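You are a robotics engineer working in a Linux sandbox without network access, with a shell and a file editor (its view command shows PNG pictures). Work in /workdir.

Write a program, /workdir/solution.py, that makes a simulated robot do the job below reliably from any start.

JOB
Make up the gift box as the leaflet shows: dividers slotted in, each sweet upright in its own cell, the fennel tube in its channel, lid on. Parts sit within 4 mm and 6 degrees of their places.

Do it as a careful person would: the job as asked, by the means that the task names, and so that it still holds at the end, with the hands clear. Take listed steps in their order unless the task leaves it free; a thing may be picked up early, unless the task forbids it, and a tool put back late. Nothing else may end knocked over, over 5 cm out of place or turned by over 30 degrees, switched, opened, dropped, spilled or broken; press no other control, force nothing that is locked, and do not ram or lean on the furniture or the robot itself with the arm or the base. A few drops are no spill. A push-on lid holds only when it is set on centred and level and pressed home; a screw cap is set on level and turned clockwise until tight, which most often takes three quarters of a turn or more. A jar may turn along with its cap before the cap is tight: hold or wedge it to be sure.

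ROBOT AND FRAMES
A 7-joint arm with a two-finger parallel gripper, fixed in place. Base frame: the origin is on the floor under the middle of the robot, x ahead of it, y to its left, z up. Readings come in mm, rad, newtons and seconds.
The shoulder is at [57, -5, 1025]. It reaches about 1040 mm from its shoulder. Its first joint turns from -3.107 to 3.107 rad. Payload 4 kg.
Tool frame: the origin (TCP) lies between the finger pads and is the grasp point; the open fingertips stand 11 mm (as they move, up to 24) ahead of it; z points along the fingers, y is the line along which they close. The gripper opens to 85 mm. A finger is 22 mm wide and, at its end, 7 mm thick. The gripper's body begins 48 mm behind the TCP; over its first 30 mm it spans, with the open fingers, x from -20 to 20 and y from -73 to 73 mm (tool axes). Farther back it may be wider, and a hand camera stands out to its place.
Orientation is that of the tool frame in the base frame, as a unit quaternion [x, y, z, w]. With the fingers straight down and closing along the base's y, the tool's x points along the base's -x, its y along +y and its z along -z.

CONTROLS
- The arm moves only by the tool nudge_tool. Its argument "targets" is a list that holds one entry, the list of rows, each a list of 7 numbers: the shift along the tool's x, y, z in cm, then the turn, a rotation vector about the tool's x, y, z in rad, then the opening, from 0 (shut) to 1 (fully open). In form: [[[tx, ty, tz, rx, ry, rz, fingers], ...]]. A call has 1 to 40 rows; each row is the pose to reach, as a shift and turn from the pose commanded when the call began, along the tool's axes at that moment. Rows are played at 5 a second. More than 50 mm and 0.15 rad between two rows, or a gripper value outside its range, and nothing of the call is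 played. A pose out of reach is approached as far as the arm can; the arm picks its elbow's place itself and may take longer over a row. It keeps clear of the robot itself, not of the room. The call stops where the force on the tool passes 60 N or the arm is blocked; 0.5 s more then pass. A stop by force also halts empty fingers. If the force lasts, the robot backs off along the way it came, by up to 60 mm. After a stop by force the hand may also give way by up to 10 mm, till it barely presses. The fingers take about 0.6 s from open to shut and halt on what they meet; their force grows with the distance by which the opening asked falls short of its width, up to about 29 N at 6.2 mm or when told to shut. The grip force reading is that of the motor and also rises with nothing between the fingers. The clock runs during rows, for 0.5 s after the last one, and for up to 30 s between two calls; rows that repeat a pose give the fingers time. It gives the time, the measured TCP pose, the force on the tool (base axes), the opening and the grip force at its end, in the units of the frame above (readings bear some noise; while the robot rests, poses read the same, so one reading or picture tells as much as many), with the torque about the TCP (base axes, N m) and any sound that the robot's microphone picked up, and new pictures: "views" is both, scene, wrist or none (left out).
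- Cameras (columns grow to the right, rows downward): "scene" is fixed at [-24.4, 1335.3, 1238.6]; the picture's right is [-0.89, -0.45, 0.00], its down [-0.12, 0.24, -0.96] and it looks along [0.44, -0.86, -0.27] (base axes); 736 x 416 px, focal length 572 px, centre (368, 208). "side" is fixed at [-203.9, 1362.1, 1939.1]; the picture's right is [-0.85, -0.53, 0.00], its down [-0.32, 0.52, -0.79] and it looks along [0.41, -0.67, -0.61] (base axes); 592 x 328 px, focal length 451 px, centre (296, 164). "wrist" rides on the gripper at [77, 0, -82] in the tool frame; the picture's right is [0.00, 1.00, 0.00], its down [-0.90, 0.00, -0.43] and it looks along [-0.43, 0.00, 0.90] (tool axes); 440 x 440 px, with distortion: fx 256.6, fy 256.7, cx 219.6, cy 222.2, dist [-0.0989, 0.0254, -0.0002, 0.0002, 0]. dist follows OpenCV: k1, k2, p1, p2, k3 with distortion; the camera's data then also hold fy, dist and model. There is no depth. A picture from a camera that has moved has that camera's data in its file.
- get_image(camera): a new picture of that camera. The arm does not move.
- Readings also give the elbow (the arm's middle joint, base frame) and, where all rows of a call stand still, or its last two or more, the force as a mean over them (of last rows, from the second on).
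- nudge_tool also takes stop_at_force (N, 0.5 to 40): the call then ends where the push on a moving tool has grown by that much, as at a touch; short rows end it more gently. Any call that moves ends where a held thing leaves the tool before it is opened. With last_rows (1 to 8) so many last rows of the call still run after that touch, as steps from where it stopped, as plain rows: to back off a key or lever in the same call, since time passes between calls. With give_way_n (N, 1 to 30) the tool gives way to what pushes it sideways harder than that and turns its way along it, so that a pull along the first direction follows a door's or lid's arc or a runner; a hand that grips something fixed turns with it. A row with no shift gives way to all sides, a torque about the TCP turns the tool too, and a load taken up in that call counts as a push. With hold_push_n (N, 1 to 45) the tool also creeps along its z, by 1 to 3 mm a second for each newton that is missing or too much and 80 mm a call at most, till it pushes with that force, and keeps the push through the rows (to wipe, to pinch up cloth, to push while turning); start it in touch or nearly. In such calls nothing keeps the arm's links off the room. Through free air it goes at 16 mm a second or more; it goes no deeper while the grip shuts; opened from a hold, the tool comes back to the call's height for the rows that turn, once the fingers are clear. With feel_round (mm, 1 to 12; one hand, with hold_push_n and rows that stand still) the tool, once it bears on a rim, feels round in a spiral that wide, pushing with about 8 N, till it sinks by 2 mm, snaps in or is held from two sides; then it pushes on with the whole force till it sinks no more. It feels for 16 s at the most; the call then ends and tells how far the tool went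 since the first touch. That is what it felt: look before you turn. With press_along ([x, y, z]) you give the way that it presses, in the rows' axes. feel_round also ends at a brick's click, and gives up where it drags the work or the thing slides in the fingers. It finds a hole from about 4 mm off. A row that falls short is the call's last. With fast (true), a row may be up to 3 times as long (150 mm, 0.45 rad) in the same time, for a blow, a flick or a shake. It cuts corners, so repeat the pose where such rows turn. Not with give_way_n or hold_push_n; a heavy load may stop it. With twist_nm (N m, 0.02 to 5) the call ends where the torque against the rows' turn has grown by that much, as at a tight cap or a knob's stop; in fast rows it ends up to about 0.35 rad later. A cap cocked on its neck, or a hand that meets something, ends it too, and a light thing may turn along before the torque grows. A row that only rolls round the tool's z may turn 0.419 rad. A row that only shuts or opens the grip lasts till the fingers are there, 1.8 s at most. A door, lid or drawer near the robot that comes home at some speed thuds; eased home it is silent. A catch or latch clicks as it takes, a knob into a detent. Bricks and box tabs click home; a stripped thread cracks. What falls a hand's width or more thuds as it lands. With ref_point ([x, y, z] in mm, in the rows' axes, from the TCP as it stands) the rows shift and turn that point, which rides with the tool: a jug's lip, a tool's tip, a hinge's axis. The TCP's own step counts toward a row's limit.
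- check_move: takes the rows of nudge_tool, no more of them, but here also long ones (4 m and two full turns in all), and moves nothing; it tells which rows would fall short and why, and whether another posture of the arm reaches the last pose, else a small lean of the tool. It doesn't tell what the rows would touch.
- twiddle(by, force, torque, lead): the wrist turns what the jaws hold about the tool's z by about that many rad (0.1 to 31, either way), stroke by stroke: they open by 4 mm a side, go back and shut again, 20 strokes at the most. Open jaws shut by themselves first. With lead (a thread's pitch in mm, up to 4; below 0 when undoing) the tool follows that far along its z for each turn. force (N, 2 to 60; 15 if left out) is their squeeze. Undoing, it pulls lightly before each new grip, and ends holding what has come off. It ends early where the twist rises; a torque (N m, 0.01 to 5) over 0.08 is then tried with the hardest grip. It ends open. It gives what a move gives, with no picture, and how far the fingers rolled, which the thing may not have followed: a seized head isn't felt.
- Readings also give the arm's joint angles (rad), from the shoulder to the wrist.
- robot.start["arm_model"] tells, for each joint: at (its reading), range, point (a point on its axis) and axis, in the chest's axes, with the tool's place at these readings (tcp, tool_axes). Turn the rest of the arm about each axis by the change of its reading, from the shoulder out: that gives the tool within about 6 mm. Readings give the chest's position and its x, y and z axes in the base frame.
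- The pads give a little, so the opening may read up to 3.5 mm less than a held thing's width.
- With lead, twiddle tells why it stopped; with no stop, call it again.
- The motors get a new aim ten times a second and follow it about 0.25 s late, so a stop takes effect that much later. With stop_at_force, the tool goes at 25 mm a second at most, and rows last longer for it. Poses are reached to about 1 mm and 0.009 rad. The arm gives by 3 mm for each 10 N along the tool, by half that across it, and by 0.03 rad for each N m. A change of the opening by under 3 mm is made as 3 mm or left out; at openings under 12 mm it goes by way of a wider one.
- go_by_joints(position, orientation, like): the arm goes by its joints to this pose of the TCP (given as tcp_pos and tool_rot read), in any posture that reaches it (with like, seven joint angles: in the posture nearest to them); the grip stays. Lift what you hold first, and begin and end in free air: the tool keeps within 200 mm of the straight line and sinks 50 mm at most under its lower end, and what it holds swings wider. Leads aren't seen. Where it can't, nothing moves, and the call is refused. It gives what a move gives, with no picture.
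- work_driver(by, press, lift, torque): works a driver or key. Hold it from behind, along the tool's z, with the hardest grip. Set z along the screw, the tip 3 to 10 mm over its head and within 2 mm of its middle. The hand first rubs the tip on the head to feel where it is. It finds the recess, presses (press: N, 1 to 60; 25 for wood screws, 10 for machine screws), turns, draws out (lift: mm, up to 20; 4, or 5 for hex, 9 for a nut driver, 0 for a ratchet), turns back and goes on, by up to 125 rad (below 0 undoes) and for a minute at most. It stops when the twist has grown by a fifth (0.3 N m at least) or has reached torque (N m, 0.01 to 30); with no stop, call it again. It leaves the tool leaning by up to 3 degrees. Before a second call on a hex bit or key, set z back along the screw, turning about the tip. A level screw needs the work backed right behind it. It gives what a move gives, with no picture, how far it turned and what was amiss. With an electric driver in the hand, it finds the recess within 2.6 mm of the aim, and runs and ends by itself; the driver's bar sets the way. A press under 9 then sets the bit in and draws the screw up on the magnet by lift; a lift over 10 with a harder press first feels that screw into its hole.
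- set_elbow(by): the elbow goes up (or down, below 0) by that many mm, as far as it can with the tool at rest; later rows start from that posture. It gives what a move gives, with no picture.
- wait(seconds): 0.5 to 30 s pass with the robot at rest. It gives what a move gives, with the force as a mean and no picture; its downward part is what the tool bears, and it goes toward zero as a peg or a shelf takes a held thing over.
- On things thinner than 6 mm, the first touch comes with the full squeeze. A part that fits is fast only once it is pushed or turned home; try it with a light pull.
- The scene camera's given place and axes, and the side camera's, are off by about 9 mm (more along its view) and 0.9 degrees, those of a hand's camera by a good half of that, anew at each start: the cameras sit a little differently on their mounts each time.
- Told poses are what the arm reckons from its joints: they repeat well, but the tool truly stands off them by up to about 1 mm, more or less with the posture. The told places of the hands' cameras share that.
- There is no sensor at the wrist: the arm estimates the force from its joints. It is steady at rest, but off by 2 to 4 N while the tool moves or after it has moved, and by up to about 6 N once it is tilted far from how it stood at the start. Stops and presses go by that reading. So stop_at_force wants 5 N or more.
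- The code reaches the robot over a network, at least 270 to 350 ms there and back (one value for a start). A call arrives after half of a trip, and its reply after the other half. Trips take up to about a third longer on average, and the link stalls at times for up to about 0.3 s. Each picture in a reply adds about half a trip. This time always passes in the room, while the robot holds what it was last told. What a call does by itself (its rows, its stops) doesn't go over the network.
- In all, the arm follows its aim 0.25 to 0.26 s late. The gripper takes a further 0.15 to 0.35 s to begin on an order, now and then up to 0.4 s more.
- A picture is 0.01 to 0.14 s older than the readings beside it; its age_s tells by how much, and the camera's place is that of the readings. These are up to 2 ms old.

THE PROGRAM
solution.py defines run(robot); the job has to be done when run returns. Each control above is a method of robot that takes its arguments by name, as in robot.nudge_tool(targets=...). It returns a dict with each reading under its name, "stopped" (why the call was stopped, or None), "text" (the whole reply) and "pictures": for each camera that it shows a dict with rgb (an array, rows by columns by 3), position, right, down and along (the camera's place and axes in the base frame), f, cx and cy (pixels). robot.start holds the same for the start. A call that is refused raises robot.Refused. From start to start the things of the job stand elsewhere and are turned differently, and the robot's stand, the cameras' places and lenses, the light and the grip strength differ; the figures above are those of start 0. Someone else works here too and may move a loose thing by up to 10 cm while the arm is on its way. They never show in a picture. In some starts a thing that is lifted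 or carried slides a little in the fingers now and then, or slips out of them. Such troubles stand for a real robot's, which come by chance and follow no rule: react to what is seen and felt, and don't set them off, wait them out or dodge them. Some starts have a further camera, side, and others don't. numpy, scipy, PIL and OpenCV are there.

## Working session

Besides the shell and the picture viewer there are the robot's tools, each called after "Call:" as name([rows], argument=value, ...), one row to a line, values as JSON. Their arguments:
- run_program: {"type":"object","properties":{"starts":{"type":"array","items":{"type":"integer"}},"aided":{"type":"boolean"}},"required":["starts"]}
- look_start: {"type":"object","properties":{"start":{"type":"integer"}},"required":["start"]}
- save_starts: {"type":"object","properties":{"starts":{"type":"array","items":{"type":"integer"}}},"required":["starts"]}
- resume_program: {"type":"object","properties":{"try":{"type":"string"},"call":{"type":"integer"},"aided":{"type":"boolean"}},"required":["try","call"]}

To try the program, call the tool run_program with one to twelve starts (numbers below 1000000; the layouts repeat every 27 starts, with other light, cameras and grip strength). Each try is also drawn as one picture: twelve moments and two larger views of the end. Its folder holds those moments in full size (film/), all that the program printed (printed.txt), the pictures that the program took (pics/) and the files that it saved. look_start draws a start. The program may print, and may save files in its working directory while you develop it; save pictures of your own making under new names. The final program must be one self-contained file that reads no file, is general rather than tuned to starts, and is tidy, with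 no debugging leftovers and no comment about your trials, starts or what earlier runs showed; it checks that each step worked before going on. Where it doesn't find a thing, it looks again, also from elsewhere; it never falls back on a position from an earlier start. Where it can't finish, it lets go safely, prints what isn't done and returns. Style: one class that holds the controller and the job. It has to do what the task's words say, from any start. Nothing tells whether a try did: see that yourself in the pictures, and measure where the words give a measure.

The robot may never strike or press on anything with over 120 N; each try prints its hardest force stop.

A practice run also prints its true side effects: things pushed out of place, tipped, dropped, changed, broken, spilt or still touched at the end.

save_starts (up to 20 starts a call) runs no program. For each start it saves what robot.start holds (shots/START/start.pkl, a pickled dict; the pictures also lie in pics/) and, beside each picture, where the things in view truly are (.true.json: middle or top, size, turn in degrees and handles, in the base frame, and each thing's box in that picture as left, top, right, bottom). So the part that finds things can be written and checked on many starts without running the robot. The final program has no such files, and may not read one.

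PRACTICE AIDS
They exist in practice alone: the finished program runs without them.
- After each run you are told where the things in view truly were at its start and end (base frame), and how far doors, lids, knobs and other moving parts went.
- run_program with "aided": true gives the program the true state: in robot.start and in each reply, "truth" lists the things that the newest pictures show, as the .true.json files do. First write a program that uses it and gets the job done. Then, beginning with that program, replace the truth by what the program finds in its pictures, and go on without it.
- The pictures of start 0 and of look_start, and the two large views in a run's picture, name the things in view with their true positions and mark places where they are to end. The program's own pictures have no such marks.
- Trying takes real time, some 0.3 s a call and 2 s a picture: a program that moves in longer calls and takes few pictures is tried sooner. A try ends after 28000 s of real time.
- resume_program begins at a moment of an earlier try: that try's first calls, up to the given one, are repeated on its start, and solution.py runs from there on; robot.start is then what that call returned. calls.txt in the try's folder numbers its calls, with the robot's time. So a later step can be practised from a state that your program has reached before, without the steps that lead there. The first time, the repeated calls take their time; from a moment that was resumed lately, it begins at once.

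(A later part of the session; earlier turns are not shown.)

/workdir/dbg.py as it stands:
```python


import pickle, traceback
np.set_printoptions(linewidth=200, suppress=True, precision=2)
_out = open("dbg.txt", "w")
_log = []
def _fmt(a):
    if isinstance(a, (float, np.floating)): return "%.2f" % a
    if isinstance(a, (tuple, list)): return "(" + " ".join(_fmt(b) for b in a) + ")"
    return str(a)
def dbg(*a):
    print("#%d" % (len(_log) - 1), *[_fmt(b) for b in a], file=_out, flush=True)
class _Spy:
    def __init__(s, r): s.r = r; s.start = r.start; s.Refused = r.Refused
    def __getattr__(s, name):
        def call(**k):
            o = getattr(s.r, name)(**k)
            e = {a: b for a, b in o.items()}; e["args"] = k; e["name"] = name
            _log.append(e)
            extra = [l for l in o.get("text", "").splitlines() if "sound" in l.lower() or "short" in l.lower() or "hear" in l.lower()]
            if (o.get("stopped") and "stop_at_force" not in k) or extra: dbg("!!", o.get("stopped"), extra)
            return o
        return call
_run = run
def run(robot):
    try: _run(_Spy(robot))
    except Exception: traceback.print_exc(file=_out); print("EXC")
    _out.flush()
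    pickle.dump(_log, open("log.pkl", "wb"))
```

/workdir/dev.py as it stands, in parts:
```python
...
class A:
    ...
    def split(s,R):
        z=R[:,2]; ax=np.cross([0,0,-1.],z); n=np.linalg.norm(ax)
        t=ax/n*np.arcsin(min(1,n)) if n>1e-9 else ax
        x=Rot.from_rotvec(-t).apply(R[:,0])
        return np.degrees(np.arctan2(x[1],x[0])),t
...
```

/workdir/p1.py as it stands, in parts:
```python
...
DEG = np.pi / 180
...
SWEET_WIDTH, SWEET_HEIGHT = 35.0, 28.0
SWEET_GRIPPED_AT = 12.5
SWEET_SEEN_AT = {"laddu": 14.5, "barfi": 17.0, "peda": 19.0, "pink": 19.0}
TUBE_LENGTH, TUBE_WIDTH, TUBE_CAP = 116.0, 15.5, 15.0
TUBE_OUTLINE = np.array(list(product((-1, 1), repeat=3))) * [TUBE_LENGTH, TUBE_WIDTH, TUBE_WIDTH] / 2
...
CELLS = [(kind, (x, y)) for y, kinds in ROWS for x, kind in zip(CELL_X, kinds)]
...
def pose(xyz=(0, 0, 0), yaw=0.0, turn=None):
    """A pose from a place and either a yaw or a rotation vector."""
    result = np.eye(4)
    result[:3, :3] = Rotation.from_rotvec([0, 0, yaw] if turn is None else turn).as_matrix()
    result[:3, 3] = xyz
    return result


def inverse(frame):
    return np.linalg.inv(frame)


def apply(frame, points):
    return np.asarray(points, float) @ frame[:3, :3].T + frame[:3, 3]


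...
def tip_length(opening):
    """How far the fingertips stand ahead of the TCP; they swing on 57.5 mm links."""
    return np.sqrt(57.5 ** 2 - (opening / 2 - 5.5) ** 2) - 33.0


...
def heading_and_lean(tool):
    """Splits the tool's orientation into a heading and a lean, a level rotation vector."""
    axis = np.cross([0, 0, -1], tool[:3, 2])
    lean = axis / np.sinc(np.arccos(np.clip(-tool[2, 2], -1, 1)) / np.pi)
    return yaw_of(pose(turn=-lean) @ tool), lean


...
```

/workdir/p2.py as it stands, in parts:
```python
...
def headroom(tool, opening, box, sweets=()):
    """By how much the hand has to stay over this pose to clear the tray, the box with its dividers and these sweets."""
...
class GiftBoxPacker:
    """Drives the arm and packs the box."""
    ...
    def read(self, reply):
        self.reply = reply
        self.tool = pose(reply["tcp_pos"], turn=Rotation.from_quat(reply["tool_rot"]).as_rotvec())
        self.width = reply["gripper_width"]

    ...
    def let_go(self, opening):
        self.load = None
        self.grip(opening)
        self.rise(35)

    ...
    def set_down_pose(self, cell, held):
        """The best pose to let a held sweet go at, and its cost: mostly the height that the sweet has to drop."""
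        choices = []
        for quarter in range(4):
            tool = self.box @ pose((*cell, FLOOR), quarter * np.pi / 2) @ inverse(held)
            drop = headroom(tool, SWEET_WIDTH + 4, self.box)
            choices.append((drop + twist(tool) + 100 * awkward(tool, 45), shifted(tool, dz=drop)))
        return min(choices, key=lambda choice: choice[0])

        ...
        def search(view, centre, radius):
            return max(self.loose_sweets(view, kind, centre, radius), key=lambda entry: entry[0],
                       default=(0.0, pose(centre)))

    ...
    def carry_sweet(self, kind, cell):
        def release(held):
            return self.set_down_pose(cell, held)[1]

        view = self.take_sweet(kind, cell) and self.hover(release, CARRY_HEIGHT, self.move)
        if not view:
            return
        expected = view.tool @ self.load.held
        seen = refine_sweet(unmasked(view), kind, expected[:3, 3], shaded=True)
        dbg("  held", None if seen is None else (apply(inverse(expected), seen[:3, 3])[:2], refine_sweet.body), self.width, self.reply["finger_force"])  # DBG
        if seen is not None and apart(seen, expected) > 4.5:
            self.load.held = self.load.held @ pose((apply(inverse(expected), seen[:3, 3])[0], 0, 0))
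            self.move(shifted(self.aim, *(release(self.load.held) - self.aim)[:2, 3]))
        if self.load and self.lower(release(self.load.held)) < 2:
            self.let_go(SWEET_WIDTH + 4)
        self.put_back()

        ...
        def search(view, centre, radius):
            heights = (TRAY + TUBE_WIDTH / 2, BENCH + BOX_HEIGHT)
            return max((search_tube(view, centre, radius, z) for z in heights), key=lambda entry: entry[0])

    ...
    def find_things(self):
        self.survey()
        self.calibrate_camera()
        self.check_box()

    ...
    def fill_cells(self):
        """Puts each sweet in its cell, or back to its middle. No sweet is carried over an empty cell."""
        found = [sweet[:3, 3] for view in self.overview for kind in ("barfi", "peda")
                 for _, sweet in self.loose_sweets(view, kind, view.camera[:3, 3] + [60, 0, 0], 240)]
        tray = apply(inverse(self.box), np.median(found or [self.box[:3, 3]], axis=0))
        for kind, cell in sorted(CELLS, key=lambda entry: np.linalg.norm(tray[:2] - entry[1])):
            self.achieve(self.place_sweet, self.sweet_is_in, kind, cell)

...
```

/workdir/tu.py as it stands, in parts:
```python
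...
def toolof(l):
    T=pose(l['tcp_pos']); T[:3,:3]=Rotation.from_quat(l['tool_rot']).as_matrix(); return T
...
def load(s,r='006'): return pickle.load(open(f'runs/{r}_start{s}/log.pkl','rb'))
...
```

```bash
cd /workdir && cat t10.py tu.py mont.py sm.sh ev.py t9.py; ls runs | tail -12; python3 t10.py 022
```

```text
import re,glob,numpy as np,sys
for d in sorted(glob.glob('runs/%s*'%sys.argv[1])):
    txt=open(d+'/dbg.txt').read(); first={}
    for k,cx,cy,e in re.findall(r'sweet\? (\w+) \((\S+) (\S+)\) \(\[(.*?)\]',txt): first.setdefault((k,int(cx),int(cy)),np.array(e.split(),float))
    yaw=float(re.findall(r'box \(\[.*?\] (\S+)',txt)[-1])*np.pi/180; R=np.array([[np.cos(yaw),-np.sin(yaw)],[np.sin(yaw),np.cos(yaw)]])
    E=np.array(list(first.values()))@R.T
    print(d[5:],'mean(base)',E.mean(0).round(1),'sd',E.std(0).round(1),' '.join('%s%.1f'%(k[0][:2],np.linalg.norm(e)) for k,e in first.items()))
from p1 import *
exec(open("p1b.py").read())
import pickle,time
from mont import mont
np.set_printoptions(linewidth=200,suppress=True,precision=2)
def toolof(l):
    T=pose(l['tcp_pos']); T[:3,:3]=Rotation.from_quat(l['tool_rot']).as_matrix(); return T
def V(l,mount=np.eye(4)): return make_view(l['pictures']['wrist'],mount,toolof(l),l['gripper_width'])
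def load(s,r='006'): return pickle.load(open(f'runs/{r}_start{s}/log.pkl','rb'))
SS=(1,3,5,8,10,11,12,13,18,22)
def err(P,t,per=360): return np.r_[P[:2,3]-t['centre'][:2],P[2,3]-760,wrap(yaw_of(P)/DEG-t['yaw'],per)]
import pickle,cv2,numpy as np,sys
def mont(ims,cols,sc,fn='v/a.png'):
    ims=list(ims)
    while len(ims)%cols: ims.append(ims[0]*0)
    m=np.vstack([np.hstack(ims[i:i+cols]) for i in range(0,len(ims),cols)])
    cv2.imwrite(fn,cv2.resize(m,None,fx=sc,fy=sc,interpolation=cv2.INTER_CUBIC if sc>=1 else cv2.INTER_AREA)[:,:,::-1])
if __name__=='__main__':
    L=pickle.load(open(sys.argv[1]+'/log.pkl','rb'))
    idx=[max(j for j in range(len(L)) if j<=i%len(L) and 'wrist' in (L[j].get('pictures') or {})) for i in eval(sys.argv[2])]; print(idx); mont([L[i]['pictures']['wrist']['rgb'] for i in idx],int(sys.argv[3]),float(sys.argv[4]),sys.argv[5] if len(sys.argv)>5 else 'v/a.png')
#!/bin/bash
# brief of a run's log: sm.sh DIR [pattern]
grep -E "${2:-CELL|DROP|LOST|RESCUE|fallen|plan|righting|slide|GONE|!!|Error|File|box \[}" runs/$1/dbg.txt | cut -c1-170
"""Compact judgement of aided runs from the truth in their logs."""
from tu import *
import sys,glob
NAME={'orange laddu':'laddu','pistachio barfi':'barfi','brown peda':'peda'}
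def judge(d):
    L=pickle.load(open(d+'/log.pkl','rb')); Ts=[l['truth'] for l in L if l.get('truth')]
    if not Ts: return 'no truth'
    T=Ts[-1]; b=[t for t in T if t['name']=='open gift box'][0]; B=inverse(pose((*b['centre'][:2],760),b['yaw']*DEG)); o=[]; worst=0
    for t in T:
        p=apply(B,t['centre']); n=t['name']
        if n in NAME:
            e=min(np.hypot(p[0]-x,p[1]-y) for y,ks in ROWS for x,k in zip(CELL_X,ks) if k==NAME[n]); worst=max(worst,e)
            o.append('%.1f'%e+('(%d)'%wrap(t['yaw']-b['yaw'],90) if 'barfi' in n else '')+('T%d'%t['tilt'] if t['tilt']>2 else '')+('Z%d'%p[2] if abs(p[2]-18)>1 else ''))
        elif 'divider' in n:
            e=min(np.hypot(p[0]-x,p[1]-y) for l,x,y,_ in DIVIDERS if l==t['size'][0])
            if e>2 or abs(p[2]-14)>1 or t['tilt']>1: o.append('DIV %.1f z%d t%d'%(e,p[2],t['tilt']))
        elif 'lid' in n: o.append('lid %.1f z%d t%d y%d'%(np.hypot(*p[:2]),p[2],t['tilt'],wrap(t['yaw']-b['yaw'],180)))
        elif 'box' not in n: o.append('%s %s'%(n,p.round(1)))
    return ' '.join(o)
if __name__=='__main__':
    for d in sorted(glob.glob('runs/%s_start*'%sys.argv[1])): print(d[14:],judge(d))
from tu import *
import glob,sys
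for d in sorted(glob.glob('runs/'+sys.argv[1]+'*')):
    try: L=pickle.load(open(d+'/log.pkl','rb'))
    except Exception: continue
    g=None
    for i,l in enumerate(L):
        if 'targets' not in l.get('args',{}): continue
        rows=np.array(l['args']['targets'][0]); moved=np.abs(rows[:,:3]).max()>0.2
        if not moved: g=i
        if moved and 'left the tool' in (l['stopped'] or '') and g is not None:
            P=np.array([e['tcp_pos'] for e in L[g:i+1]])
            print(d[5:],i,'calls',i-g,'t %.1f'%(l['time']-L[g]['time']),'path %.0f'%np.linalg.norm(np.diff(P,axis=0),axis=1).sum(),'rise %.0f'%(P[-1,2]-P[0,2]),'w',L[g]['gripper_width'],l['stopped'][:18],len(rows),'t0 %.0f'%l['time'])
016_start2
017_start2
018_start4
019_start4
020_start4
021_start4
022_start14
022_start15
022_start16
022_start17
022_start7
022_start9
022_start14 mean(base) [-0.  -0.3] sd [1.  0.8] la0.6 pi0.9 ba1.7 pe1.4 la1.4 pe2.0 pi1.1 ba0.4 la0.4 pi2.6 pe1.2 ba0.9
022_start15 mean(base) [-0.3 -0.4] sd [1. 2.] pe1.7 pi3.0 ba0.9 ba0.4 pe3.4 la2.4 la0.4 ba0.9 pi1.7 pi1.3 la0.4 pe5.3
022_start16 mean(base) [ 0.6 -2.4] sd [1.4 1.7] pe3.4 pi3.0 la4.3 ba2.2 pi4.8 la4.1 ba2.2 pe4.3 la2.3 ba0.6 pe3.9 pi0.8
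022_start17 mean(base) [ 0.3 -0.9] sd [1.4 1.6] la2.9 pi0.6 pe4.0 ba0.6 la3.2 pi3.6 pe1.6 ba1.1 la0.8 pi2.9 pe1.1 ba1.7
022_start7 mean(base) [ 0.3 -2.3] sd [1.1 1.5] la1.3 ba2.4 pi1.3 la4.5 pe4.1 pe4.9 ba2.2 pi4.8 pi0.8 la2.0 pe0.0 ba2.4
022_start9 mean(base) [-0.8 -1.1] sd [0.8 0.8] la1.8 pi1.8 ba0.9 pe2.3 la2.2 pe0.9 pi2.9 ba1.1 pi1.8 la1.7 pe0.6 ba2.0
```

```bash
cd /workdir && cat > t11.py <<'E'
from tu import *
import re,glob,sys
for d in sorted(glob.glob('runs/%s*'%sys.argv[1])):
    L=pickle.load(open(d+'/log.pkl','rb')); lines=open(d+'/dbg.txt').read().splitlines(); yaw=0; seen=set(); held=None
    print(d)
    for n,l in enumerate(lines):
        m=re.search(r' box \(\[.*?\] (\S+)',l)
        if m: yaw=float(m.group(1))*DEG
        m=re.search(r'#(\d+) +held \(\[(.*?)\] \S+\) (\S+) (\S+)',l)
        if m: held=(int(m.group(1)),np.array(m.group(2).split(),float),float(m.group(3)),float(m.group(4)))
        m=re.search(r'#(\d+) +sweet\? (\w+) \((\S+) (\S+)\) \(\[(.*?)\]',l)
        if m and m.group(2,3,4) not in seen and held:
            seen.add(m.group(2,3,4)); i=held[0]
            T=toolof(L[i+1]); T2=toolof(L[i+2]); e=apply(pose(yaw=yaw),np.r_[np.array(m.group(5).split(),float),0])
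            h,lean=heading_and_lean(T); et=apply(pose(yaw=-h),e)
            print('%4d %-6s%4s%4s'%(i,*m.group(2,3,4)),'err fwd %5.1f left %5.1f'%tuple(et[:2]),'head %4.0f pitch %2.0f'%(h/DEG,np.linalg.norm(lean)/DEG),'z %.1f'%(T[2,3]-760),'held',held[1].round(1),'w %.1f f %.1f'%held[2:],'open %.1f'%L[i+2]['gripper_width'],'mv',(T2-T)[:3,3].round(1))
E
python3 t11.py 022_start7; python3 t11.py 022_start16; python3 t11.py 022_start15
```

```text
runs/022_start7
  90 laddu  -69  35 err fwd   0.8 left  -1.0 head  -56 pitch 12 z 48.9 held [ 0.1 -0.6] w 35.1 f 4.6 open 39.8 mv [0.1 0.  0.2]
 101 barfi  -23  35 err fwd  -1.7 left  -1.8 head   34 pitch 12 z 48.8 held [-1.9 -0.6] w 35.5 f 6.2 open 38.6 mv [-0.1  0.   0.2]
 126 pink   -69 -11 err fwd   1.2 left  -0.3 head  -56 pitch 12 z 48.7 held [ 1.4 -1.5] w 35.1 f 4.0 open 38.6 mv [0.1 0.  0.1]
 139 laddu  -23 -11 err fwd  -3.1 left  -3.2 head   34 pitch 12 z 48.8 held [-1.8 -1.2] w 34.7 f 2.4 open 39.8 mv [0.  0.1 0. ]
 165 peda    23  35 err fwd  -0.3 left  -4.1 head   34 pitch 12 z 49.2 held [-1.4 -1.4] w 35.1 f 4.5 open 39.8 mv [0.1 0.  0.4]
 193 peda   -69 -57 err fwd   0.1 left  -4.9 head   34 pitch 12 z 59.9 held [-1.2 -1.1] w 35.5 f 6.1 open 38.6 mv [-0.1  0.   0.1]
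 217 barfi   23 -11 err fwd  -1.8 left  -1.2 head   34 pitch 12 z 48.9 held [-1.7 -0.3] w 35.9 f 6.1 open 39.4 mv [-0.1 -0.2  0.1]
 228 pink   -23 -57 err fwd  -3.0 left  -3.8 head   34 pitch 12 z 49.6 held [-1.9 -0.7] w 35.1 f 4.2 open 38.6 mv [0.1 0.  0.2]
 254 pink    69  35 err fwd   0.5 left   0.7 head  -56 pitch 12 z 48.9 held [ 1.4 -1.4] w 35.1 f 3.6 open 39.8 mv [ 0.  -0.1  0.4]
 265 laddu   23 -57 err fwd  -1.1 left  -1.7 head   34 pitch 12 z 48.9 held [-1.2 -1.1] w 35.1 f 3.1 open 38.6 mv [0.  0.1 0.2]
 278 peda    69 -11 err fwd   0.0 left   0.0 head  -56 pitch 12 z 49.4 held [-0.2 -0.3] w 35.5 f 3.5 open 39.4 mv [0.2 0.2 0.4]
 291 barfi   69 -57 err fwd  -1.4 left  -2.0 head   34 pitch 12 z 60.2 held [-1.7 -0.3] w 35.5 f 4.0 open 39.4 mv [0.  0.1 0.5]
runs/022_start16
  91 peda   -69 -57 err fwd  -1.4 left  -3.1 head    3 pitch 12 z 60.3 held [-0.  -0.8] w 35.7 f 6.2 open 39.1 mv [-0.1 -0.2 -0.1]
 121 pink   -23 -57 err fwd  -2.9 left  -1.0 head   94 pitch 12 z 49.7 held [-0.8 -0.4] w 36.0 f 4.3 open 39.1 mv [-0.1  0.   0.1]
 145 laddu   23 -57 err fwd  -2.6 left  -3.4 head   94 pitch 12 z 49.9 held [-2.4  0.2] w 35.1 f 4.2 open 39.7 mv [-0.2  0.  -0.4]
 170 barfi   69 -57 err fwd   1.9 left  -0.9 head    4 pitch 12 z 60.8 held [-0.9 -0.7] w 36.0 f 6.7 open 39.1 mv [-0.1 -0.1 -0.1]
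 183 pink   -69 -11 err fwd   0.1 left  -4.8 head    3 pitch 12 z 49.9 held [-0.9 -1.2] w 35.1 f 5.0 open 38.9 mv [0.  0.1 0. ]
 207 laddu  -23 -11 err fwd  -1.0 left  -3.9 head    4 pitch 12 z 50.0 held [-0.4 -0.4] w 35.1 f 5.6 open 39.7 mv [ 0.   0.  -0.1]
 233 barfi   23 -11 err fwd   0.7 left  -2.1 head    4 pitch 12 z 50.1 held [-0.8 -0.8] w 36.0 f 7.1 open 39.1 mv [-0.1 -0.3 -0.4]
 244 peda    69 -11 err fwd   1.4 left  -4.1 head    3 pitch 12 z 49.9 held [-0.  -0.4] w 36.0 f 6.1 open 39.1 mv [ 0.  -0.2 -0.5]
 267 laddu  -69  35 err fwd  -1.3 left  -1.9 head    4 pitch 12 z 49.8 held [-1.2 -0.7] w 35.1 f 4.7 open 38.9 mv [ 0.   0.1 -0.1]
 278 barfi  -23  35 err fwd  -0.4 left   0.4 head    4 pitch 12 z 49.9 held [-0.5 -1.2] w 36.0 f 3.8 open 39.1 mv [ 0.4  0.1 -0.2]
 289 peda    23  35 err fwd   1.4 left  -3.7 head    4 pitch 12 z 49.7 held [-0.  -0.4] w 35.1 f 3.8 open 38.9 mv [ 0.1 -0.2 -0.3]
 314 pink    69  35 err fwd   0.0 left   0.8 head    4 pitch 12 z 50.0 held [-0.1 -1.2] w 36.0 f 4.0 open 39.1 mv [ 0.  -0.7 -0.6]
runs/022_start15
  94 peda    69 -11 err fwd   1.1 left  -1.3 head  -84 pitch 12 z 49.7 held [-0.  -0.4] w 35.2 f 5.2 open 38.8 mv [0.  0.  0.1]
 105 pink    69  35 err fwd   0.9 left  -2.9 head  -84 pitch 12 z 49.1 held [0. 0.] w 35.2 f 5.5 open 38.8 mv [-0.1  0.1  0.1]
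 131 barfi   69 -57 err fwd   0.3 left  -0.8 head    6 pitch 12 z 59.9 held [-0.4  0. ] w 35.6 f 4.3 open 39.2 mv [ 0.1 -0.1  0.2]
 142 barfi   23 -11 err fwd   0.0 left   0.4 head    5 pitch 12 z 49.3 held [-1.2  0.5] w 35.6 f 5.0 open 38.8 mv [-0.1  0.  -0.1]
 153 peda    23  35 err fwd   0.9 left  -3.3 head    6 pitch 12 z 49.0 held [-0.7  0.9] w 35.2 f 4.0 open 38.8 mv [ 0.  -0.1  0.1]
 178 laddu   23 -57 err fwd   0.2 left  -2.4 head    6 pitch 12 z 49.3 held [-0.4  0. ] w 34.8 f 2.0 open 39.6 mv [-0.1  0.  -0.1]
 202 laddu  -23 -11 err fwd   0.0 left   0.4 head    5 pitch 12 z 49.2 held [-0.8  0.1] w 35.2 f 4.2 open 39.6 mv [0.  0.  0.1]
 213 barfi  -23  35 err fwd   0.8 left   0.3 head    6 pitch 12 z 49.4 held [-0.4  0.4] w 35.6 f 4.9 open 38.8 mv [ 0.1 -0.1  0. ]
 224 pink   -23 -57 err fwd  -1.3 left  -1.1 head    5 pitch 12 z 49.7 held [-1.3 -0.7] w 34.8 f 4.6 open 39.6 mv [0.  0.  0.1]
 235 pink   -69 -11 err fwd  -1.2 left   0.5 head   95 pitch 12 z 49.1 held [-1.5  0.9] w 34.8 f 4.2 open 39.6 mv [0.  0.  0.1]
 246 laddu  -69  35 err fwd  -0.0 left  -0.4 head   96 pitch 12 z 48.6 held [-0.3  1.2] w 35.2 f 3.5 open 38.8 mv [-0.2 -0.1  0. ]
 257 peda   -69 -57 err fwd  -0.3 left   5.2 head    5 pitch 12 z 59.9 held [0.5 0.8] w 35.6 f 4.8 open 38.8 mv [0.2 0.1 0.2]
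```

```bash
cd /workdir && python3 t9.py 022; python3 t9.py 01 | head -20; grep -nE "LOST|  grip|^#[0-9]+ sweet " runs/022_start14/dbg.txt | cut -c1-110 | head -60; cat runs/022_start14/printed.txt | tail -5; ls runs/022_start14
```

```text
022_start14 112 calls 2 t 3.5 path 151 rise 39 w 35.6 stopped in row 5:  13 t0 292
022_start14 208 calls 2 t 4.2 path 228 rise 38 w 35.6 stopped in row 9:  16 t0 535
022_start14 284 calls 1 t 1.8 path 39 rise 39 w 35.6 stopped in row 5:  5 t0 718
022_start14 299 calls 2 t 5.6 path 343 rise 44 w 35.6 stopped in row 13: 16 t0 758
022_start17 272 calls 2 t 3.9 path 152 rise 38 w 35.6 stopped in row 6:  21 t0 678
022_start17 300 calls 3 t 9.0 path 595 rise 92 w 35.6 stopped in row 7:  7 t0 760
011_start0 205 calls 1 t 1.6 path 41 rise 41 w 34.8 stopped in row 5:  5 t0 520
011_start1 32 calls 2 t 3.5 path 104 rise 68 w 2.4 stopped in row 5:  20 t0 104
011_start3 191 calls 2 t 4.5 path 244 rise 41 w 35.5 stopped in row 11: 11 t0 487
019_start4 319 calls 1 t 0.8 path 11 rise 11 w 35.6 stopped in row 2:  5 t0 1353
60:#85 sweet laddu [ 450.85 -125.74  764.  ] 10 -25.21 12.00 0.97 0.97
63:#88   grip 33.20 35.10 3.70
71:#96 sweet pink [ 609.05 -185.54  764.  ] 9 -15.62 12.00 1.00 1.00
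74:#99   grip 33.20 35.10 5.40
82:#107 sweet barfi [ 505.25 -188.44  764.  ] 9 1.65 12.00 0.98 0.96
85:#110   grip 33.20 35.60 6.40
87:#112 LOST barfi [524.4 -80.3 837.8] 33.20 33.20
97:#130   grip 34 35.10 2.30
106:#144 sweet barfi [ 508.14 -188.49  764.  ] 9 28.49 12.00 0.99 0.96
109:#147   grip 33.38 35.10 3.90
117:#155 sweet peda [ 556.55 -185.94  764.  ] 8 -16.24 12.00 1.00 1.00
120:#158   grip 33.20 35.10 4.40
129:#168 sweet laddu [ 454.95 -253.84  764.  ] 6 -37.18 12.00 0.98 0.97
132:#171   grip 33.16 34.40 2.80
140:#179 sweet peda [ 558.45 -250.04  764.  ] 6 -33.77 12.00 1.00 1.00
143:#182   grip 33.22 35.10 5.00
151:#190 sweet pink [ 610.95 -249.64  764.  ] 6 -20.52 12.00 1.00 1.00
154:#193   grip 33.30 35.60 4.60
163:#203 sweet barfi [ 504.44 -188.49  764.  ] 4 0.51 12.00 0.99 0.96
166:#206   grip 33.36 35.60 5.60
168:#208 LOST barfi [552.9  -6.6 837.6] 33.20 33.36
176:#219 sweet barfi [545.05 -50.41 760.  ] 4 11.44 12.00 0.99 0.96
179:#222   grip 33.48 35.60 6.20
187:#230 sweet laddu [ 452.75 -189.84  764.  ] 3 -26.66 12.00 0.97 0.97
190:#233   grip 33.04 34.90 5.30
199:#243 sweet pink [ 606.75 -121.34  764.  ] 2 -10.39 12.00 1.00 1.00
202:#246   grip 33.33 34.90 4.40
214:#269 sweet peda [ 555.45 -121.94  764.  ] 1 -16.12 12.00 1.00 1.00
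217:#272   grip 33.28 35.10 5.80
225:#280 sweet barfi [ 501.85 -123.51  764.  ] 0 0.17 12.00 0.99 0.96
228:#283   grip 33.64 35.60 5.40
230:#284 LOST barfi [ 496.8 -123.   838.5] 33.60 33.64
237:#294 sweet barfi [ 501.91 -124.44  764.  ] 0 0.49 12.00 0.99 0.96
240:#297   grip 33.74 35.60 5.10
242:#299 LOST barfi [616.3 155.3 843.4] 33.60 33.74
250:#311   grip 34 35.10 1.00
251:#313   grip 33.11 35.10 5.50
260:#328   grip 34 35.10 3.00
269:#342 sweet barfi [ 501.77 -121.96  764.  ] 0 -6.35 12.00 0.99 0.97
272:#345   grip 33.82 35.60 5.70
Stopped: no peda was found. Not done: checking the sweets once more; putting the lid on.
calls.txt
dbg.txt
film
film.png
log.pkl
pics
printed.txt
solution.py
```

```bash
cd /workdir && python3 t11.py 022_start14 | cut -c1-130; python3 t11.py 022_start17 | cut -c1-130; grep -h "  held" runs/022_start1[47]/dbg.txt | grep -v "(\[.*\] [01]\.[0-9]*) 3" | cut -c1-150; cat x.py | head -60; cat bx.sh
```

```text
runs/022_start14
  90 laddu  -69  35 err fwd  -0.3 left   0.5 head  -76 pitch 12 z 49.1 held [-0.2  0.9] w 35.1 f 4.4 open 39.6 mv [-0.2  0.4  0.2]
 101 pink   -69 -11 err fwd  -0.7 left   0.6 head  -76 pitch 12 z 49.8 held [-0. -0.] w 35.1 f 5.5 open 38.8 mv [-0.1 -0.2 -0.2]
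 149 barfi  -23  35 err fwd  -1.7 left   0.0 head   14 pitch 12 z 50.0 held [-1.2  0.3] w 35.1 f 4.2 open 38.8 mv [0. 0. 0.]
 162 peda   -69 -57 err fwd   1.1 left   1.0 head   14 pitch 12 z 60.0 held [1.1 2.6] w 35.1 f 3.9 open 38.8 mv [ 0.  -0.1  0.2]
 173 laddu  -23 -11 err fwd  -1.1 left  -1.0 head   14 pitch 12 z 48.7 held [0.1 0.4] w 34.4 f 3.0 open 39.2 mv [-0.6  0.   1. ]
 184 peda    23  35 err fwd  -1.8 left  -0.8 head   14 pitch 12 z 48.9 held [-0.2 -0.8] w 35.1 f 4.6 open 38.8 mv [0.1 0.1 0.3]
 197 pink   -23 -57 err fwd  -1.0 left  -0.6 head   14 pitch 12 z 49.4 held [-0.4  0.1] w 35.6 f 4.9 open 39.2 mv [-0.1  0.   0. ]
 224 barfi   23 -11 err fwd   0.1 left   0.4 head   15 pitch 12 z 49.0 held [-0.4  0.1] w 35.6 f 5.9 open 38.8 mv [0.  0.  0.3]
 237 laddu   23 -57 err fwd  -0.1 left  -0.4 head   14 pitch 12 z 48.7 held [1.3 0.1] w 34.4 f 3.2 open 38.8 mv [0.7 0.4 0.9]
 248 pink    69  35 err fwd  -2.0 left  -1.5 head  104 pitch 12 z 48.7 held [-0.9 -0.2] w 34.9 f 4.6 open 39.6 mv [0.  0.  0.2]
 274 peda    69 -11 err fwd  -0.3 left  -1.2 head  104 pitch 12 z 49.4 held [ 0.3 -0.5] w 35.1 f 6.0 open 38.8 mv [ 0.   0.1 -0.1]
 349 barfi   69 -57 err fwd  -0.6 left  -0.7 head   14 pitch 12 z 59.9 held [-0.7  0.6] w 35.6 f 5.5 open 39.2 mv [0.  0.1 0.2]
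runs/022_start17
  92 laddu  -69  35 err fwd   0.5 left  -2.8 head  -67 pitch 12 z 49.1 held [-0.8 -0.9] w 34.8 f 5.4 open 39.6 mv [0.  0.  0.1]
 118 pink   -69 -11 err fwd   0.2 left  -0.5 head  -67 pitch 12 z 49.3 held [ 1.5 -0.6] w 35.6 f 4.0 open 39.2 mv [0.  0.  0.1]
 133 peda   -69 -57 err fwd   2.0 left  -3.5 head   23 pitch 12 z 60.7 held [-1.2 -0.8] w 35.6 f 6.3 open 39.2 mv [ 0.5  0.1 -0.4]
 156 barfi  -23  35 err fwd   0.2 left  -0.5 head   23 pitch 12 z 49.5 held [-1.7 -1. ] w 35.6 f 5.7 open 39.2 mv [0.  0.1 0. ]
 167 laddu  -23 -11 err fwd  -1.2 left  -2.9 head   23 pitch 12 z 49.4 held [-1.4 -1.2] w 34.8 f 4.4 open 39.6 mv [-0.7 -0.2  0.1]
 191 pink   -23 -57 err fwd  -1.4 left  -3.3 head   23 pitch 12 z 49.4 held [ 0.4 -1. ] w 35.2 f 3.2 open 38.8 mv [0. 0. 0.]
 215 peda    23  35 err fwd   0.6 left   1.5 head   23 pitch 12 z 49.4 held [-0.8 -1. ] w 35.6 f 4.3 open 39.2 mv [-0.2 -0.1  0. ]
 226 barfi   23 -11 err fwd   0.4 left  -1.1 head   23 pitch 12 z 49.2 held [-0.3 -0.7] w 35.6 f 6.9 open 38.8 mv [0. 0. 0.]
 237 laddu   23 -57 err fwd  -0.3 left  -0.7 head   23 pitch 12 z 49.3 held [-1.2 -0.8] w 35.2 f 5.3 open 39.6 mv [0.  0.  0.1]
 248 pink    69  35 err fwd   0.5 left  -2.8 head  113 pitch 12 z 48.9 held [0.1 1.3] w 35.2 f 4.8 open 38.8 mv [-0.1  0.   0. ]
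 288 peda    69 -11 err fwd   0.4 left  -1.0 head  113 pitch 12 z 49.5 held [1.7 1. ] w 34.8 f 3.6 open 39.6 mv [-0.1  0.1  0. ]
 334 barfi   69 -57 err fwd  -1.6 left  -0.6 head   23 pitch 12 z 60.2 held [-0.8 -1. ] w 35.6 f 4.1 open 39.2 mv [0.  0.5 0.5]
#17   held ([ 0.   -0.08  0.  ] 0.05 (None 90.64) 1.00)
#31   held ([-0.    0.84  0.  ] -0.01 (None 90.13) 1.00)
#32   held ([-0.   -0.54 -0.  ] -0.01 (None 91.32) 1.00)
#46   held ([ 0.   -0.32  0.  ] 0.02 (None 67.74) 1.00)
#60   held ([-0.    0.67  0.  ] -0.04 (None 68.05) 1.00)
#61   held ([ 0.   -0.13 -0.  ] -0.07 (None 68.01) 1.00)
#75   held ([-0.    0.53  0.  ] -0.08 (None 68.54) 1.00)
#76   held ([-0.   -0.04  0.  ] -0.03 (None 68.00) 1.00)
#360   held [-0.4   0.94 -0.  ] 15.50 17.60
#19   held ([ 0.   -0.96 -0.  ] 0.06 (None 91.40) 1.00)
#20   held ([ 0.   -0.03 -0.  ] -0.09 (None 90.73) 1.00)
#34   held ([-0.   -0.84 -0.  ] 0.07 (None 91.59) 1.00)
#35   held ([0.   0.01 0.  ] 0.03 (None 91.17) 1.00)
#49   held ([ 0.   -0.18 -0.  ] -0.09 (None 67.76) 1.00)
#63   held ([ 0.   -0.02  0.  ] 0.01 (None 67.88) 1.00)
#77   held ([ 0.   -0.82 -0.  ] -0.22 (None 67.75) 1.00)
#78   held ([-0.   -0.12  0.  ] 0.07 (None 68.36) 1.00)
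#345   held [-1.2  -0.21  0.  ] 15.60 19.80
#357   held ([ 1.03 -0.7   0.34] [ 0.07 -0.29 -0.15] 53) 34.80
#358   held ([-0.2   0.18  0.04] [-0.04  0.   -0.07] 53) 34.80

def run(robot):
    p = GiftBoxPacker(robot)
    p.survey(); p.calibrate_camera(); p.check_box()
    p.left_standing = [(k, s) for k in SWEET_SEEN_AT for _, s in p.loose_sweets(p.overview[1], k, np.array([560., -60, 0]), 200)]
    p.rescue_sweet("barfi", SimpleNamespace(origin=pose((556.4, -123.3, 764)), last_at=np.array([714.5, 187.19, 802.86])))
    p.achieve(p.sweet_is_in, p.place_sweet, "barfi", (69, -57))
#!/bin/bash
cd /workdir; cat p1.py p1b.py p2.py x.py dbg.py > solution.py; python3 -c "import ast;ast.parse(open('solution.py').read())"
```

```bash
cd /workdir && grep -nE "^#[0-9]+ sweet " runs/022_start16/dbg.txt | head -1; grep -nE "^#[0-9]+ sweet " runs/022_start7/dbg.txt | head -1; sed -n 80,90p runs/022_start16/calls.txt | cut -c1-150
python3 - <<'E'
import re
s=open('p2.py').read()
s=s.replace("drop = headroom(tool, SWEET_WIDTH + 4, self.box)","drop = headroom(tool, RELEASE_OPENING, self.box)")
s=s.replace("            self.let_go(SWEET_WIDTH + 4)\n","            self.let_go(RELEASE_OPENING)\n")
open('p2.py','w').write(s)
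s=open('p1.py').read()
s=s.replace("SWEET_GRIPPED_AT = 12.5\n","SWEET_GRIPPED_AT = 12.5\nRELEASE_OPENING = 44.0\n")
open('p1.py','w').write(s)
E
cat > x.py <<'E'

def run(robot):
    p = GiftBoxPacker(robot)
    p.find_things()
    p.centre_sweet = lambda *a: None
    p.achieve = lambda attempt, done, *w: (attempt(*w), done(*w))
    p.fill_cells()
E
./bx.sh
```

```text
63:#86 sweet peda [ 603.55 -226.16  764.  ] 11 -22.06 12.00 1.00 1.00
60:#85 sweet laddu [ 606.95 -196.49  764.  ] 10 -25.56 12.00 0.96 0.95
80 216.8 s nudge_tool
81 218.4 s nudge_tool
82 222.5 s nudge_tool
83 224.9 s nudge_tool
84 226.6 s nudge_tool
85 231.0 s nudge_tool
86 234.6 s nudge_tool
87 236.6 s nudge_tool
88 238.8 s nudge_tool
89 241.6 s nudge_tool
90 243.7 s nudge_tool
```

Call:
resume_program(try="022_start16", call=85, aided=true)

```text
start 16: the program ran to its end; ended at 603 s after 149 calls; force stops 0; side effects: none; picture: runs/023_start16/film.png
truly, at the start (base frame, mm): open gift box middle [618.0, 135.0, 777.0], turned 3.0 degrees; long divider middle [600.0, 363.0, 778.0], turned 0.0 degrees; long divider middle [600.0, 338.0, 778.0], turned 0.0 degrees; short divider middle [600.0, 313.0, 778.0], turned 0.0 degrees; short divider middle [600.0, 288.0, 778.0], turned 0.0 degrees; short divider middle [600.0, 263.0, 778.0], turned 0.0 degrees; gift box lid middle [599.0, 486.0, 786.0], turned -90.0 degrees; orange laddu middle [499.0, -96.0, 778.0], turned -90.0 degrees; orange laddu middle [499.0, -160.0, 778.0], turned -90.0 degrees; orange laddu middle [499.0, -224.0, 778.0], turned -90.0 degrees; pistachio barfi middle [551.0, -96.0, 778.0], turned -90.0 degrees; pistachio barfi middle [551.0, -160.0, 778.0], turned -90.0 degrees; pistachio barfi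 middle [551.0, -224.0, 778.0], turned -90.0 degrees; brown peda middle [603.0, -97.0, 778.0], turned -90.0 degrees; brown peda middle [603.0, -161.0, 778.0], turned -90.0 degrees; brown peda middle [603.0, -225.0, 778.0], turned -90.0 degrees
truly, at the end (base frame, mm): open gift box middle [616.0, 131.0, 777.0], turned 0.0 degrees; long divider middle [616.0, 144.0, 774.0], turned 0.0 degrees; long divider middle [616.0, 98.0, 774.0], turned 0.0 degrees; short divider middle [662.0, 121.0, 774.0], turned 91.0 degrees; short divider middle [570.0, 120.0, 774.0], turned 90.0 degrees; short divider middle [616.0, 120.0, 774.0], turned 90.0 degrees; gift box lid middle [599.0, 485.0, 786.0], turned -90.0 degrees; orange laddu middle [643.0, 73.0, 778.0], turned 11.0 degrees; orange laddu middle [547.0, 163.0, 778.0], turned -97.0 degrees; orange laddu middle [499.0, -224.0, 778.0], turned -90.0 degrees; pistachio barfi middle [592.0, 163.0, 778.0], turned -89.0 degrees; pistachio barfi middle [638.0, 119.0, 778.0], turned -90.0 degrees; pistachio barfi middle [686.0, 70.0, 778.0], turned -88.0 degrees; brown peda middle [639.0, 163.0, 778.0], turned -75.0 degrees; brown peda middle [686.0, 118.0, 778.0], turned -75.0 degrees; brown peda middle [548.0, 70.0, 778.0], turned -74.0 degrees
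```

```bash
cd /workdir && python3 t11.py 023 | cut -c1-140; grep -E "box \(|GONE|there None|LOST|!!" runs/023_start16/dbg.txt | awk '!s[substr($0,index($0,"box"),22)]++' | cut -c1-120 | head -30
```

```text
runs/023_start16
  17 peda   -69 -57 err fwd  -0.7 left  -4.8 head    3 pitch 12 z 60.1 held [-0.9 -1.2] w 35.7 f 5.4 open 44.1 mv [ 0.5  0.5 -0.5]
  28 pink   -23 -57 err fwd  -2.9 left  -2.7 head   93 pitch 12 z 49.3 held [-0.4 -0.8] w 35.7 f 5.3 open 44.1 mv [-0.1  0.2 -0.8]
  39 laddu   23 -57 err fwd  -2.2 left  -3.9 head   92 pitch 12 z 49.5 held [-2.  -0.3] w 34.8 f 3.2 open 44.4 mv [-0.2  0.4 -0.9]
  56 barfi   69 -57 err fwd   1.8 left  -5.3 head    2 pitch 12 z 60.8 held [-0.4 -1.2] w 36.0 f 4.8 open 44.4 mv [-0.1 -0.1 -0.7]
  69 pink   -69 -11 err fwd   0.0 left  -4.0 head   -0 pitch 12 z 49.7 held [-0.8 -1.6] w 35.1 f 4.0 open 44.1 mv [ 0.3 -0.3 -1.8]
  83 barfi   23 -11 err fwd   0.4 left  -2.0 head   -0 pitch 12 z 49.8 held [ 0.  -1.2] w 36.0 f 3.9 open 44.4 mv [ 0.   0.1 -1. ]
  94 peda    69 -11 err fwd   2.0 left  -3.2 head   -0 pitch 12 z 50.0 held [ 0.4 -0.8] w 35.1 f 5.1 open 44.7 mv [-0.2 -0.1 -1.1]
 109 laddu  -69  35 err fwd   0.4 left  -3.2 head    0 pitch 12 z 49.5 held [ 0.4 -1.2] w 35.1 f 5.1 open 44.7 mv [-0.2  0.2 -0.7]
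 120 barfi  -23  35 err fwd  -0.4 left  -4.0 head   -0 pitch 12 z 49.6 held [-0.8 -1.2] w 36.0 f 3.8 open 44.4 mv [ 0.1 -0.2 -0.7]
 131 peda    23  35 err fwd   1.6 left  -4.0 head   -0 pitch 12 z 49.9 held [-0.4 -0.8] w 35.1 f 3.5 open 44.1 mv [-0.1  0.3 -0.9]
 144 pink    69  35 err fwd  -0.4 left  -4.0 head    0 pitch 12 z 49.7 held [-0.4 -1.6] w 35.7 f 3.8 open 44.4 mv [-0.8  0.  -1. ]
#10   box ([619.58 133.51 760.02] 2.95 115)
#17   box ([619.54 133.06 760.06] 2.94 36)
#21   box ([619.6  133.58 760.66] 2.99 115)
#28   box ([619.17 133.67 759.66] 2.93 67)
#32   box ([617.2  132.98 760.31] 2.18 114)
#39   box ([617.04 132.98 759.65] 2.20 54)
#43   box ([615.37 132.51 760.2 ] 1.51 116)
#55   box ([615.24 132.52 760.13] 1.49 100)
#60   box ([617.41 128.62 760.19] -0.36 114)
#69   box ([617.66 128.06 760.05] -0.42 66)
#73   box ([617.44 128.84 760.38] -0.45 113)
#75   GONE
#76   box ([617.5  128.67 760.3 ] -0.45 112)
#83   box ([617.49 128.46 760.34] -0.44 67)
#87   box ([617.61 129.26 760.22] -0.40 113)
#94   box ([617.43 129.16 760.37] -0.42 50)
#98   box ([617.43 130.34 760.  ] 0.10 115)
#109   box ([617.5  129.8  760.16] 0.06 54)
#113   box ([617.5 130.3 760.2] 0.05 114)
#120   box ([617.33 130.18 760.41] 0.03 74)
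#124   box ([617.5  130.28 760.17] 0.07 116)
#131   box ([617.55 130.29 760.34] 0.07 60)
#135   box ([617.13 130.   760.02] 0.10 115)
#144   box ([617.67 130.29 760.62] 0.11 43)
#148   box ([617.51 130.18 760.21] 0.10 118)
```

```bash
cd /workdir && cat > t12.py <<'E'
from tu import *
import re,sys
d=sys.argv[1]; L=pickle.load(open('runs/'+d+'/log.pkl','rb')); txt=open('runs/'+d+'/dbg.txt').read()
for m in re.finditer(r'#(\d+) +held \(\[(.*?)\] \S+\) (\S+) (\S+)\n',txt):
    i=int(m.group(1)); l=L[i]; T=toolof(l); tips=apply(T,(0,0,tip_length(35)))
    tr=l.get('truth') or []; b=[t for t in tr if 'open gift' in t['name']]
    s=[t for t in tr if t['centre'][2]>800 and 'div' not in t['name']]
    if not s or not b: continue
    s=s[0]; b=b[0]; B=pose((*b['centre'][:2],760),b['yaw']*DEG); p=apply(inverse(B),s['centre'])
    c=min((c for _,c in CELLS),key=lambda c:np.hypot(*(p[:2]-c))); h=heading_and_lean(T)[0]
    R=pose(yaw=-h)
    print(i,s['name'],'vs cell',apply(R,np.array(s['centre'])-apply(B,(*c,0)))[:2].round(1),'vs tips',apply(R,np.array(s['centre'])-tips).round(1),'tilt',s['tilt'],'held',m.group(2))
E
python3 t12.py 022_start16; python3 t12.py 022_start7;python3 t12.py 022_start14
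```

```text
91 brown peda vs cell [-0.1 -0.5] vs tips [-1.5  0.7  1.5] tilt 0 held -0.04 -0.8 
145 orange laddu vs cell [-0.8 -1. ] vs tips [0.1 0.4 1.5] tilt 1 held -2.39  0.16
170 pistachio barfi vs cell [ 0.1 -1. ] vs tips [-1.6 -0.1  0.9] tilt 0 held -0.86 -0.74
207 orange laddu vs cell [ 0.1 -0.4] vs tips [-1.6  0.2  0.9] tilt 0 held -0.42 -0.37
233 pistachio barfi vs cell [-0.7  0.4] vs tips [-1.8  1.   1.5] tilt 0 held -0.85 -0.75
244 brown peda vs cell [ 0.4 -0.9] vs tips [-1.2  0.6  0.8] tilt 0 held -0.02 -0.4 
267 orange laddu vs cell [-0.7 -0.1] vs tips [-2.2  0.2  1.5] tilt 0 held -1.25 -0.72
278 pistachio barfi vs cell [ 0.4 -0.3] vs tips [-2.   0.6  1.1] tilt 0 held -0.48 -1.17
289 brown peda vs cell [ 1.5 -0.6] vs tips [-0.7  0.4  2. ] tilt 0 held -0.03 -0.4 
90 orange laddu vs cell [-1. -0.] vs tips [-2.4 -0.2  1. ] tilt 0 held  0.11 -0.56
101 pistachio barfi vs cell [-0.6 -1.2] vs tips [-0.7  0.3  1.3] tilt 0 held -1.89 -0.65
139 orange laddu vs cell [-1.4 -0.4] vs tips [-1.5  0.7  1.5] tilt 0 held -1.78 -1.21
165 brown peda vs cell [-0.9 -1.2] vs tips [-0.6 -0.1  1.9] tilt 0 held -1.45 -1.44
193 brown peda vs cell [-0.8 -1.5] vs tips [-0.8 -0.4  2.7] tilt 0 held -1.23 -1.1 
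217 pistachio barfi vs cell [-1.7 -0.3] vs tips [-1.3  0.5  2. ] tilt 0 held -1.67 -0.32
265 orange laddu vs cell [-0.9 -0.6] vs tips [-1.2  0.2  1.8] tilt 0 held -1.23 -1.1 
278 brown peda vs cell [0.6 0.2] vs tips [-0.5  0.3  1.3] tilt 0 held -0.22 -0.33
291 pistachio barfi vs cell [-1.2 -0.5] vs tips [-1.1  0.4  1.3] tilt 0 held -1.67 -0.32
90 orange laddu vs cell [-1.   1.6] vs tips [-0.6  0.4  1.6] tilt 0 held -0.18  0.88
149 pistachio barfi vs cell [-0.6 -0.1] vs tips [-0.7 -0.6  1.3] tilt 1 held -1.16  0.3 
162 brown peda vs cell [0.3 1.1] vs tips [-0.   0.3  1. ] tilt 0 held 1.09 2.61
173 orange laddu vs cell [1.1 1.4] vs tips [0.  0.4 1.1] tilt 0 held 0.1  0.39
184 brown peda vs cell [-0.4  0.3] vs tips [-0.2 -0.4  1.6] tilt 0 held -0.2  -0.78
224 pistachio barfi vs cell [-1.1  0.3] vs tips [-0.8 -0.3  1.8] tilt 0 held -0.39  0.1 
237 orange laddu vs cell [0.5 0.8] vs tips [-0.4 -0.1 -0.7] tilt 0 held 1.26 0.09
274 brown peda vs cell [ 0.1 -1.1] vs tips [-0.9 -0.5  1.4] tilt 0 held  0.29 -0.49
349 pistachio barfi vs cell [-1.3  1.6] vs tips [-0.9  0.5  2. ] tilt 0 held -0.68  0.58
```

```bash
cd /workdir && sed -i 's/^RELEASE_OPENING = 44.0/RELEASE_OPENING = 39.0/; s/^SWEET_GRIPPED_AT = 12.5/SWEET_GRIPPED_AT = 9.5/' p1.py && ./bx.sh
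```

```text
(no output)
```

Call:
resume_program(try="022_start16", call=85, aided=true)

```text
start 16: the program ran to its end; ended at 603 s after 146 calls; force stops 0; side effects: none; picture: runs/024_start16/film.png
truly, at the start (base frame, mm): open gift box middle [618.0, 135.0, 777.0], turned 3.0 degrees; long divider middle [600.0, 363.0, 778.0], turned 0.0 degrees; long divider middle [600.0, 338.0, 778.0], turned 0.0 degrees; short divider middle [600.0, 313.0, 778.0], turned 0.0 degrees; short divider middle [600.0, 288.0, 778.0], turned 0.0 degrees; short divider middle [600.0, 263.0, 778.0], turned 0.0 degrees; gift box lid middle [599.0, 486.0, 786.0], turned -90.0 degrees; orange laddu middle [499.0, -96.0, 778.0], turned -90.0 degrees; orange laddu middle [499.0, -160.0, 778.0], turned -90.0 degrees; orange laddu middle [499.0, -224.0, 778.0], turned -90.0 degrees; pistachio barfi middle [551.0, -96.0, 778.0], turned -90.0 degrees; pistachio barfi middle [551.0, -160.0, 778.0], turned -90.0 degrees; pistachio barfi middle [551.0, -224.0, 778.0], turned -90.0 degrees; brown peda middle [603.0, -97.0, 778.0], turned -90.0 degrees; brown peda middle [603.0, -161.0, 778.0], turned -90.0 degrees; brown peda middle [603.0, -225.0, 778.0], turned -90.0 degrees
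truly, at the end (base frame, mm): open gift box middle [617.0, 134.0, 777.0], turned 3.0 degrees; long divider middle [617.0, 146.0, 774.0], turned 3.0 degrees; long divider middle [619.0, 100.0, 774.0], turned 3.0 degrees; short divider middle [664.0, 126.0, 774.0], turned 93.0 degrees; short divider middle [572.0, 121.0, 774.0], turned 93.0 degrees; short divider middle [617.0, 123.0, 774.0], turned 93.0 degrees; gift box lid middle [599.0, 485.0, 786.0], turned -90.0 degrees; orange laddu middle [645.0, 78.0, 778.0], turned 17.0 degrees; orange laddu middle [595.0, 121.0, 778.0], turned -62.0 degrees; orange laddu middle [545.0, 164.0, 778.0], turned -52.0 degrees; pistachio barfi middle [592.0, 167.0, 778.0], turned -86.0 degrees; pistachio barfi middle [641.0, 123.0, 778.0], turned -86.0 degrees; pistachio barfi middle [691.0, 78.0, 778.0], turned -90.0 degrees; brown peda middle [639.0, 170.0, 778.0], turned -74.0 degrees; brown peda middle [687.0, 126.0, 778.0], turned -73.0 degrees; brown peda middle [551.0, 76.0, 778.0], turned -64.0 degrees
```

```bash
cd /workdir && python3 t11.py 024 | cut -c1-140; grep -E "GONE|there None|LOST|!!" runs/024_start16/dbg.txt | cut -c1-120 | head
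```

```text
runs/024_start16
  17 peda   -69 -57 err fwd  -1.1 left   2.9 head    3 pitch 12 z 60.4 held [-0.1 -1.2] w 35.7 f 6.9 open 38.9 mv [0. 0. 0.]
  28 pink   -23 -57 err fwd  -1.7 left  -2.3 head   93 pitch 12 z 49.6 held [-1.2 -0.3] w 35.1 f 4.0 open 39.1 mv [-0.1  0.1  0.1]
  39 laddu   23 -57 err fwd  -1.7 left  -1.5 head   93 pitch 12 z 49.6 held [-1.2  0.1] w 34.8 f 3.3 open 39.1 mv [-0.1  0.  -0.2]
  52 barfi   69 -57 err fwd   2.2 left  -4.1 head    3 pitch 12 z 61.0 held [-0.5 -1.2] w 36.0 f 6.2 open 39.7 mv [-0.1 -0.1 -0.4]
  63 pink   -69 -11 err fwd  -1.7 left  -2.3 head    3 pitch 12 z 49.7 held [-2.5 -1.5] w 35.1 f 4.6 open 39.1 mv [ 0.  -0.1  0. ]
  74 laddu  -23 -11 err fwd  -0.5 left  -1.6 head    3 pitch 12 z 50.1 held [-0.4 -0.8] w 35.1 f 4.8 open 39.1 mv [-0.1 -0.1 -0.5]
  85 barfi   23 -11 err fwd   0.7 left  -2.4 head    3 pitch 12 z 50.0 held [-0.1 -1.2] w 36.0 f 5.0 open 38.9 mv [-0.1 -0.2 -0.6]
  96 peda    69 -11 err fwd   0.7 left  -1.6 head    3 pitch 12 z 50.1 held [-0.  -0.4] w 35.1 f 3.6 open 39.1 mv [-0.2  0.3 -0.5]
 108 laddu  -69  35 err fwd  -1.3 left  -1.5 head    3 pitch 12 z 49.9 held [-0.1 -1.6] w 35.1 f 4.3 open 39.1 mv [ 0.2  0.  -0.6]
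 119 barfi  -23  35 err fwd  -0.1 left  -2.0 head    3 pitch 13 z 50.2 held [-0.1 -1.2] w 36.0 f 5.6 open 38.9 mv [ 0.1 -0.2  0.1]
 130 peda    23  35 err fwd   1.1 left  -1.3 head    3 pitch 12 z 49.8 held [-0.8 -0.8] w 34.8 f 3.7 open 39.1 mv [-0.1 -0.6 -0.2]
 141 pink    69  35 err fwd   0.7 left  -2.0 head    3 pitch 12 z 49.7 held [ 0.7 -2. ] w 36.0 f 4.6 open 38.9 mv [-0.1 -0.1  0. ]
#105 !! stopped in row 4: the held thing left the tool; the commanded pose is now the measured one ()
```

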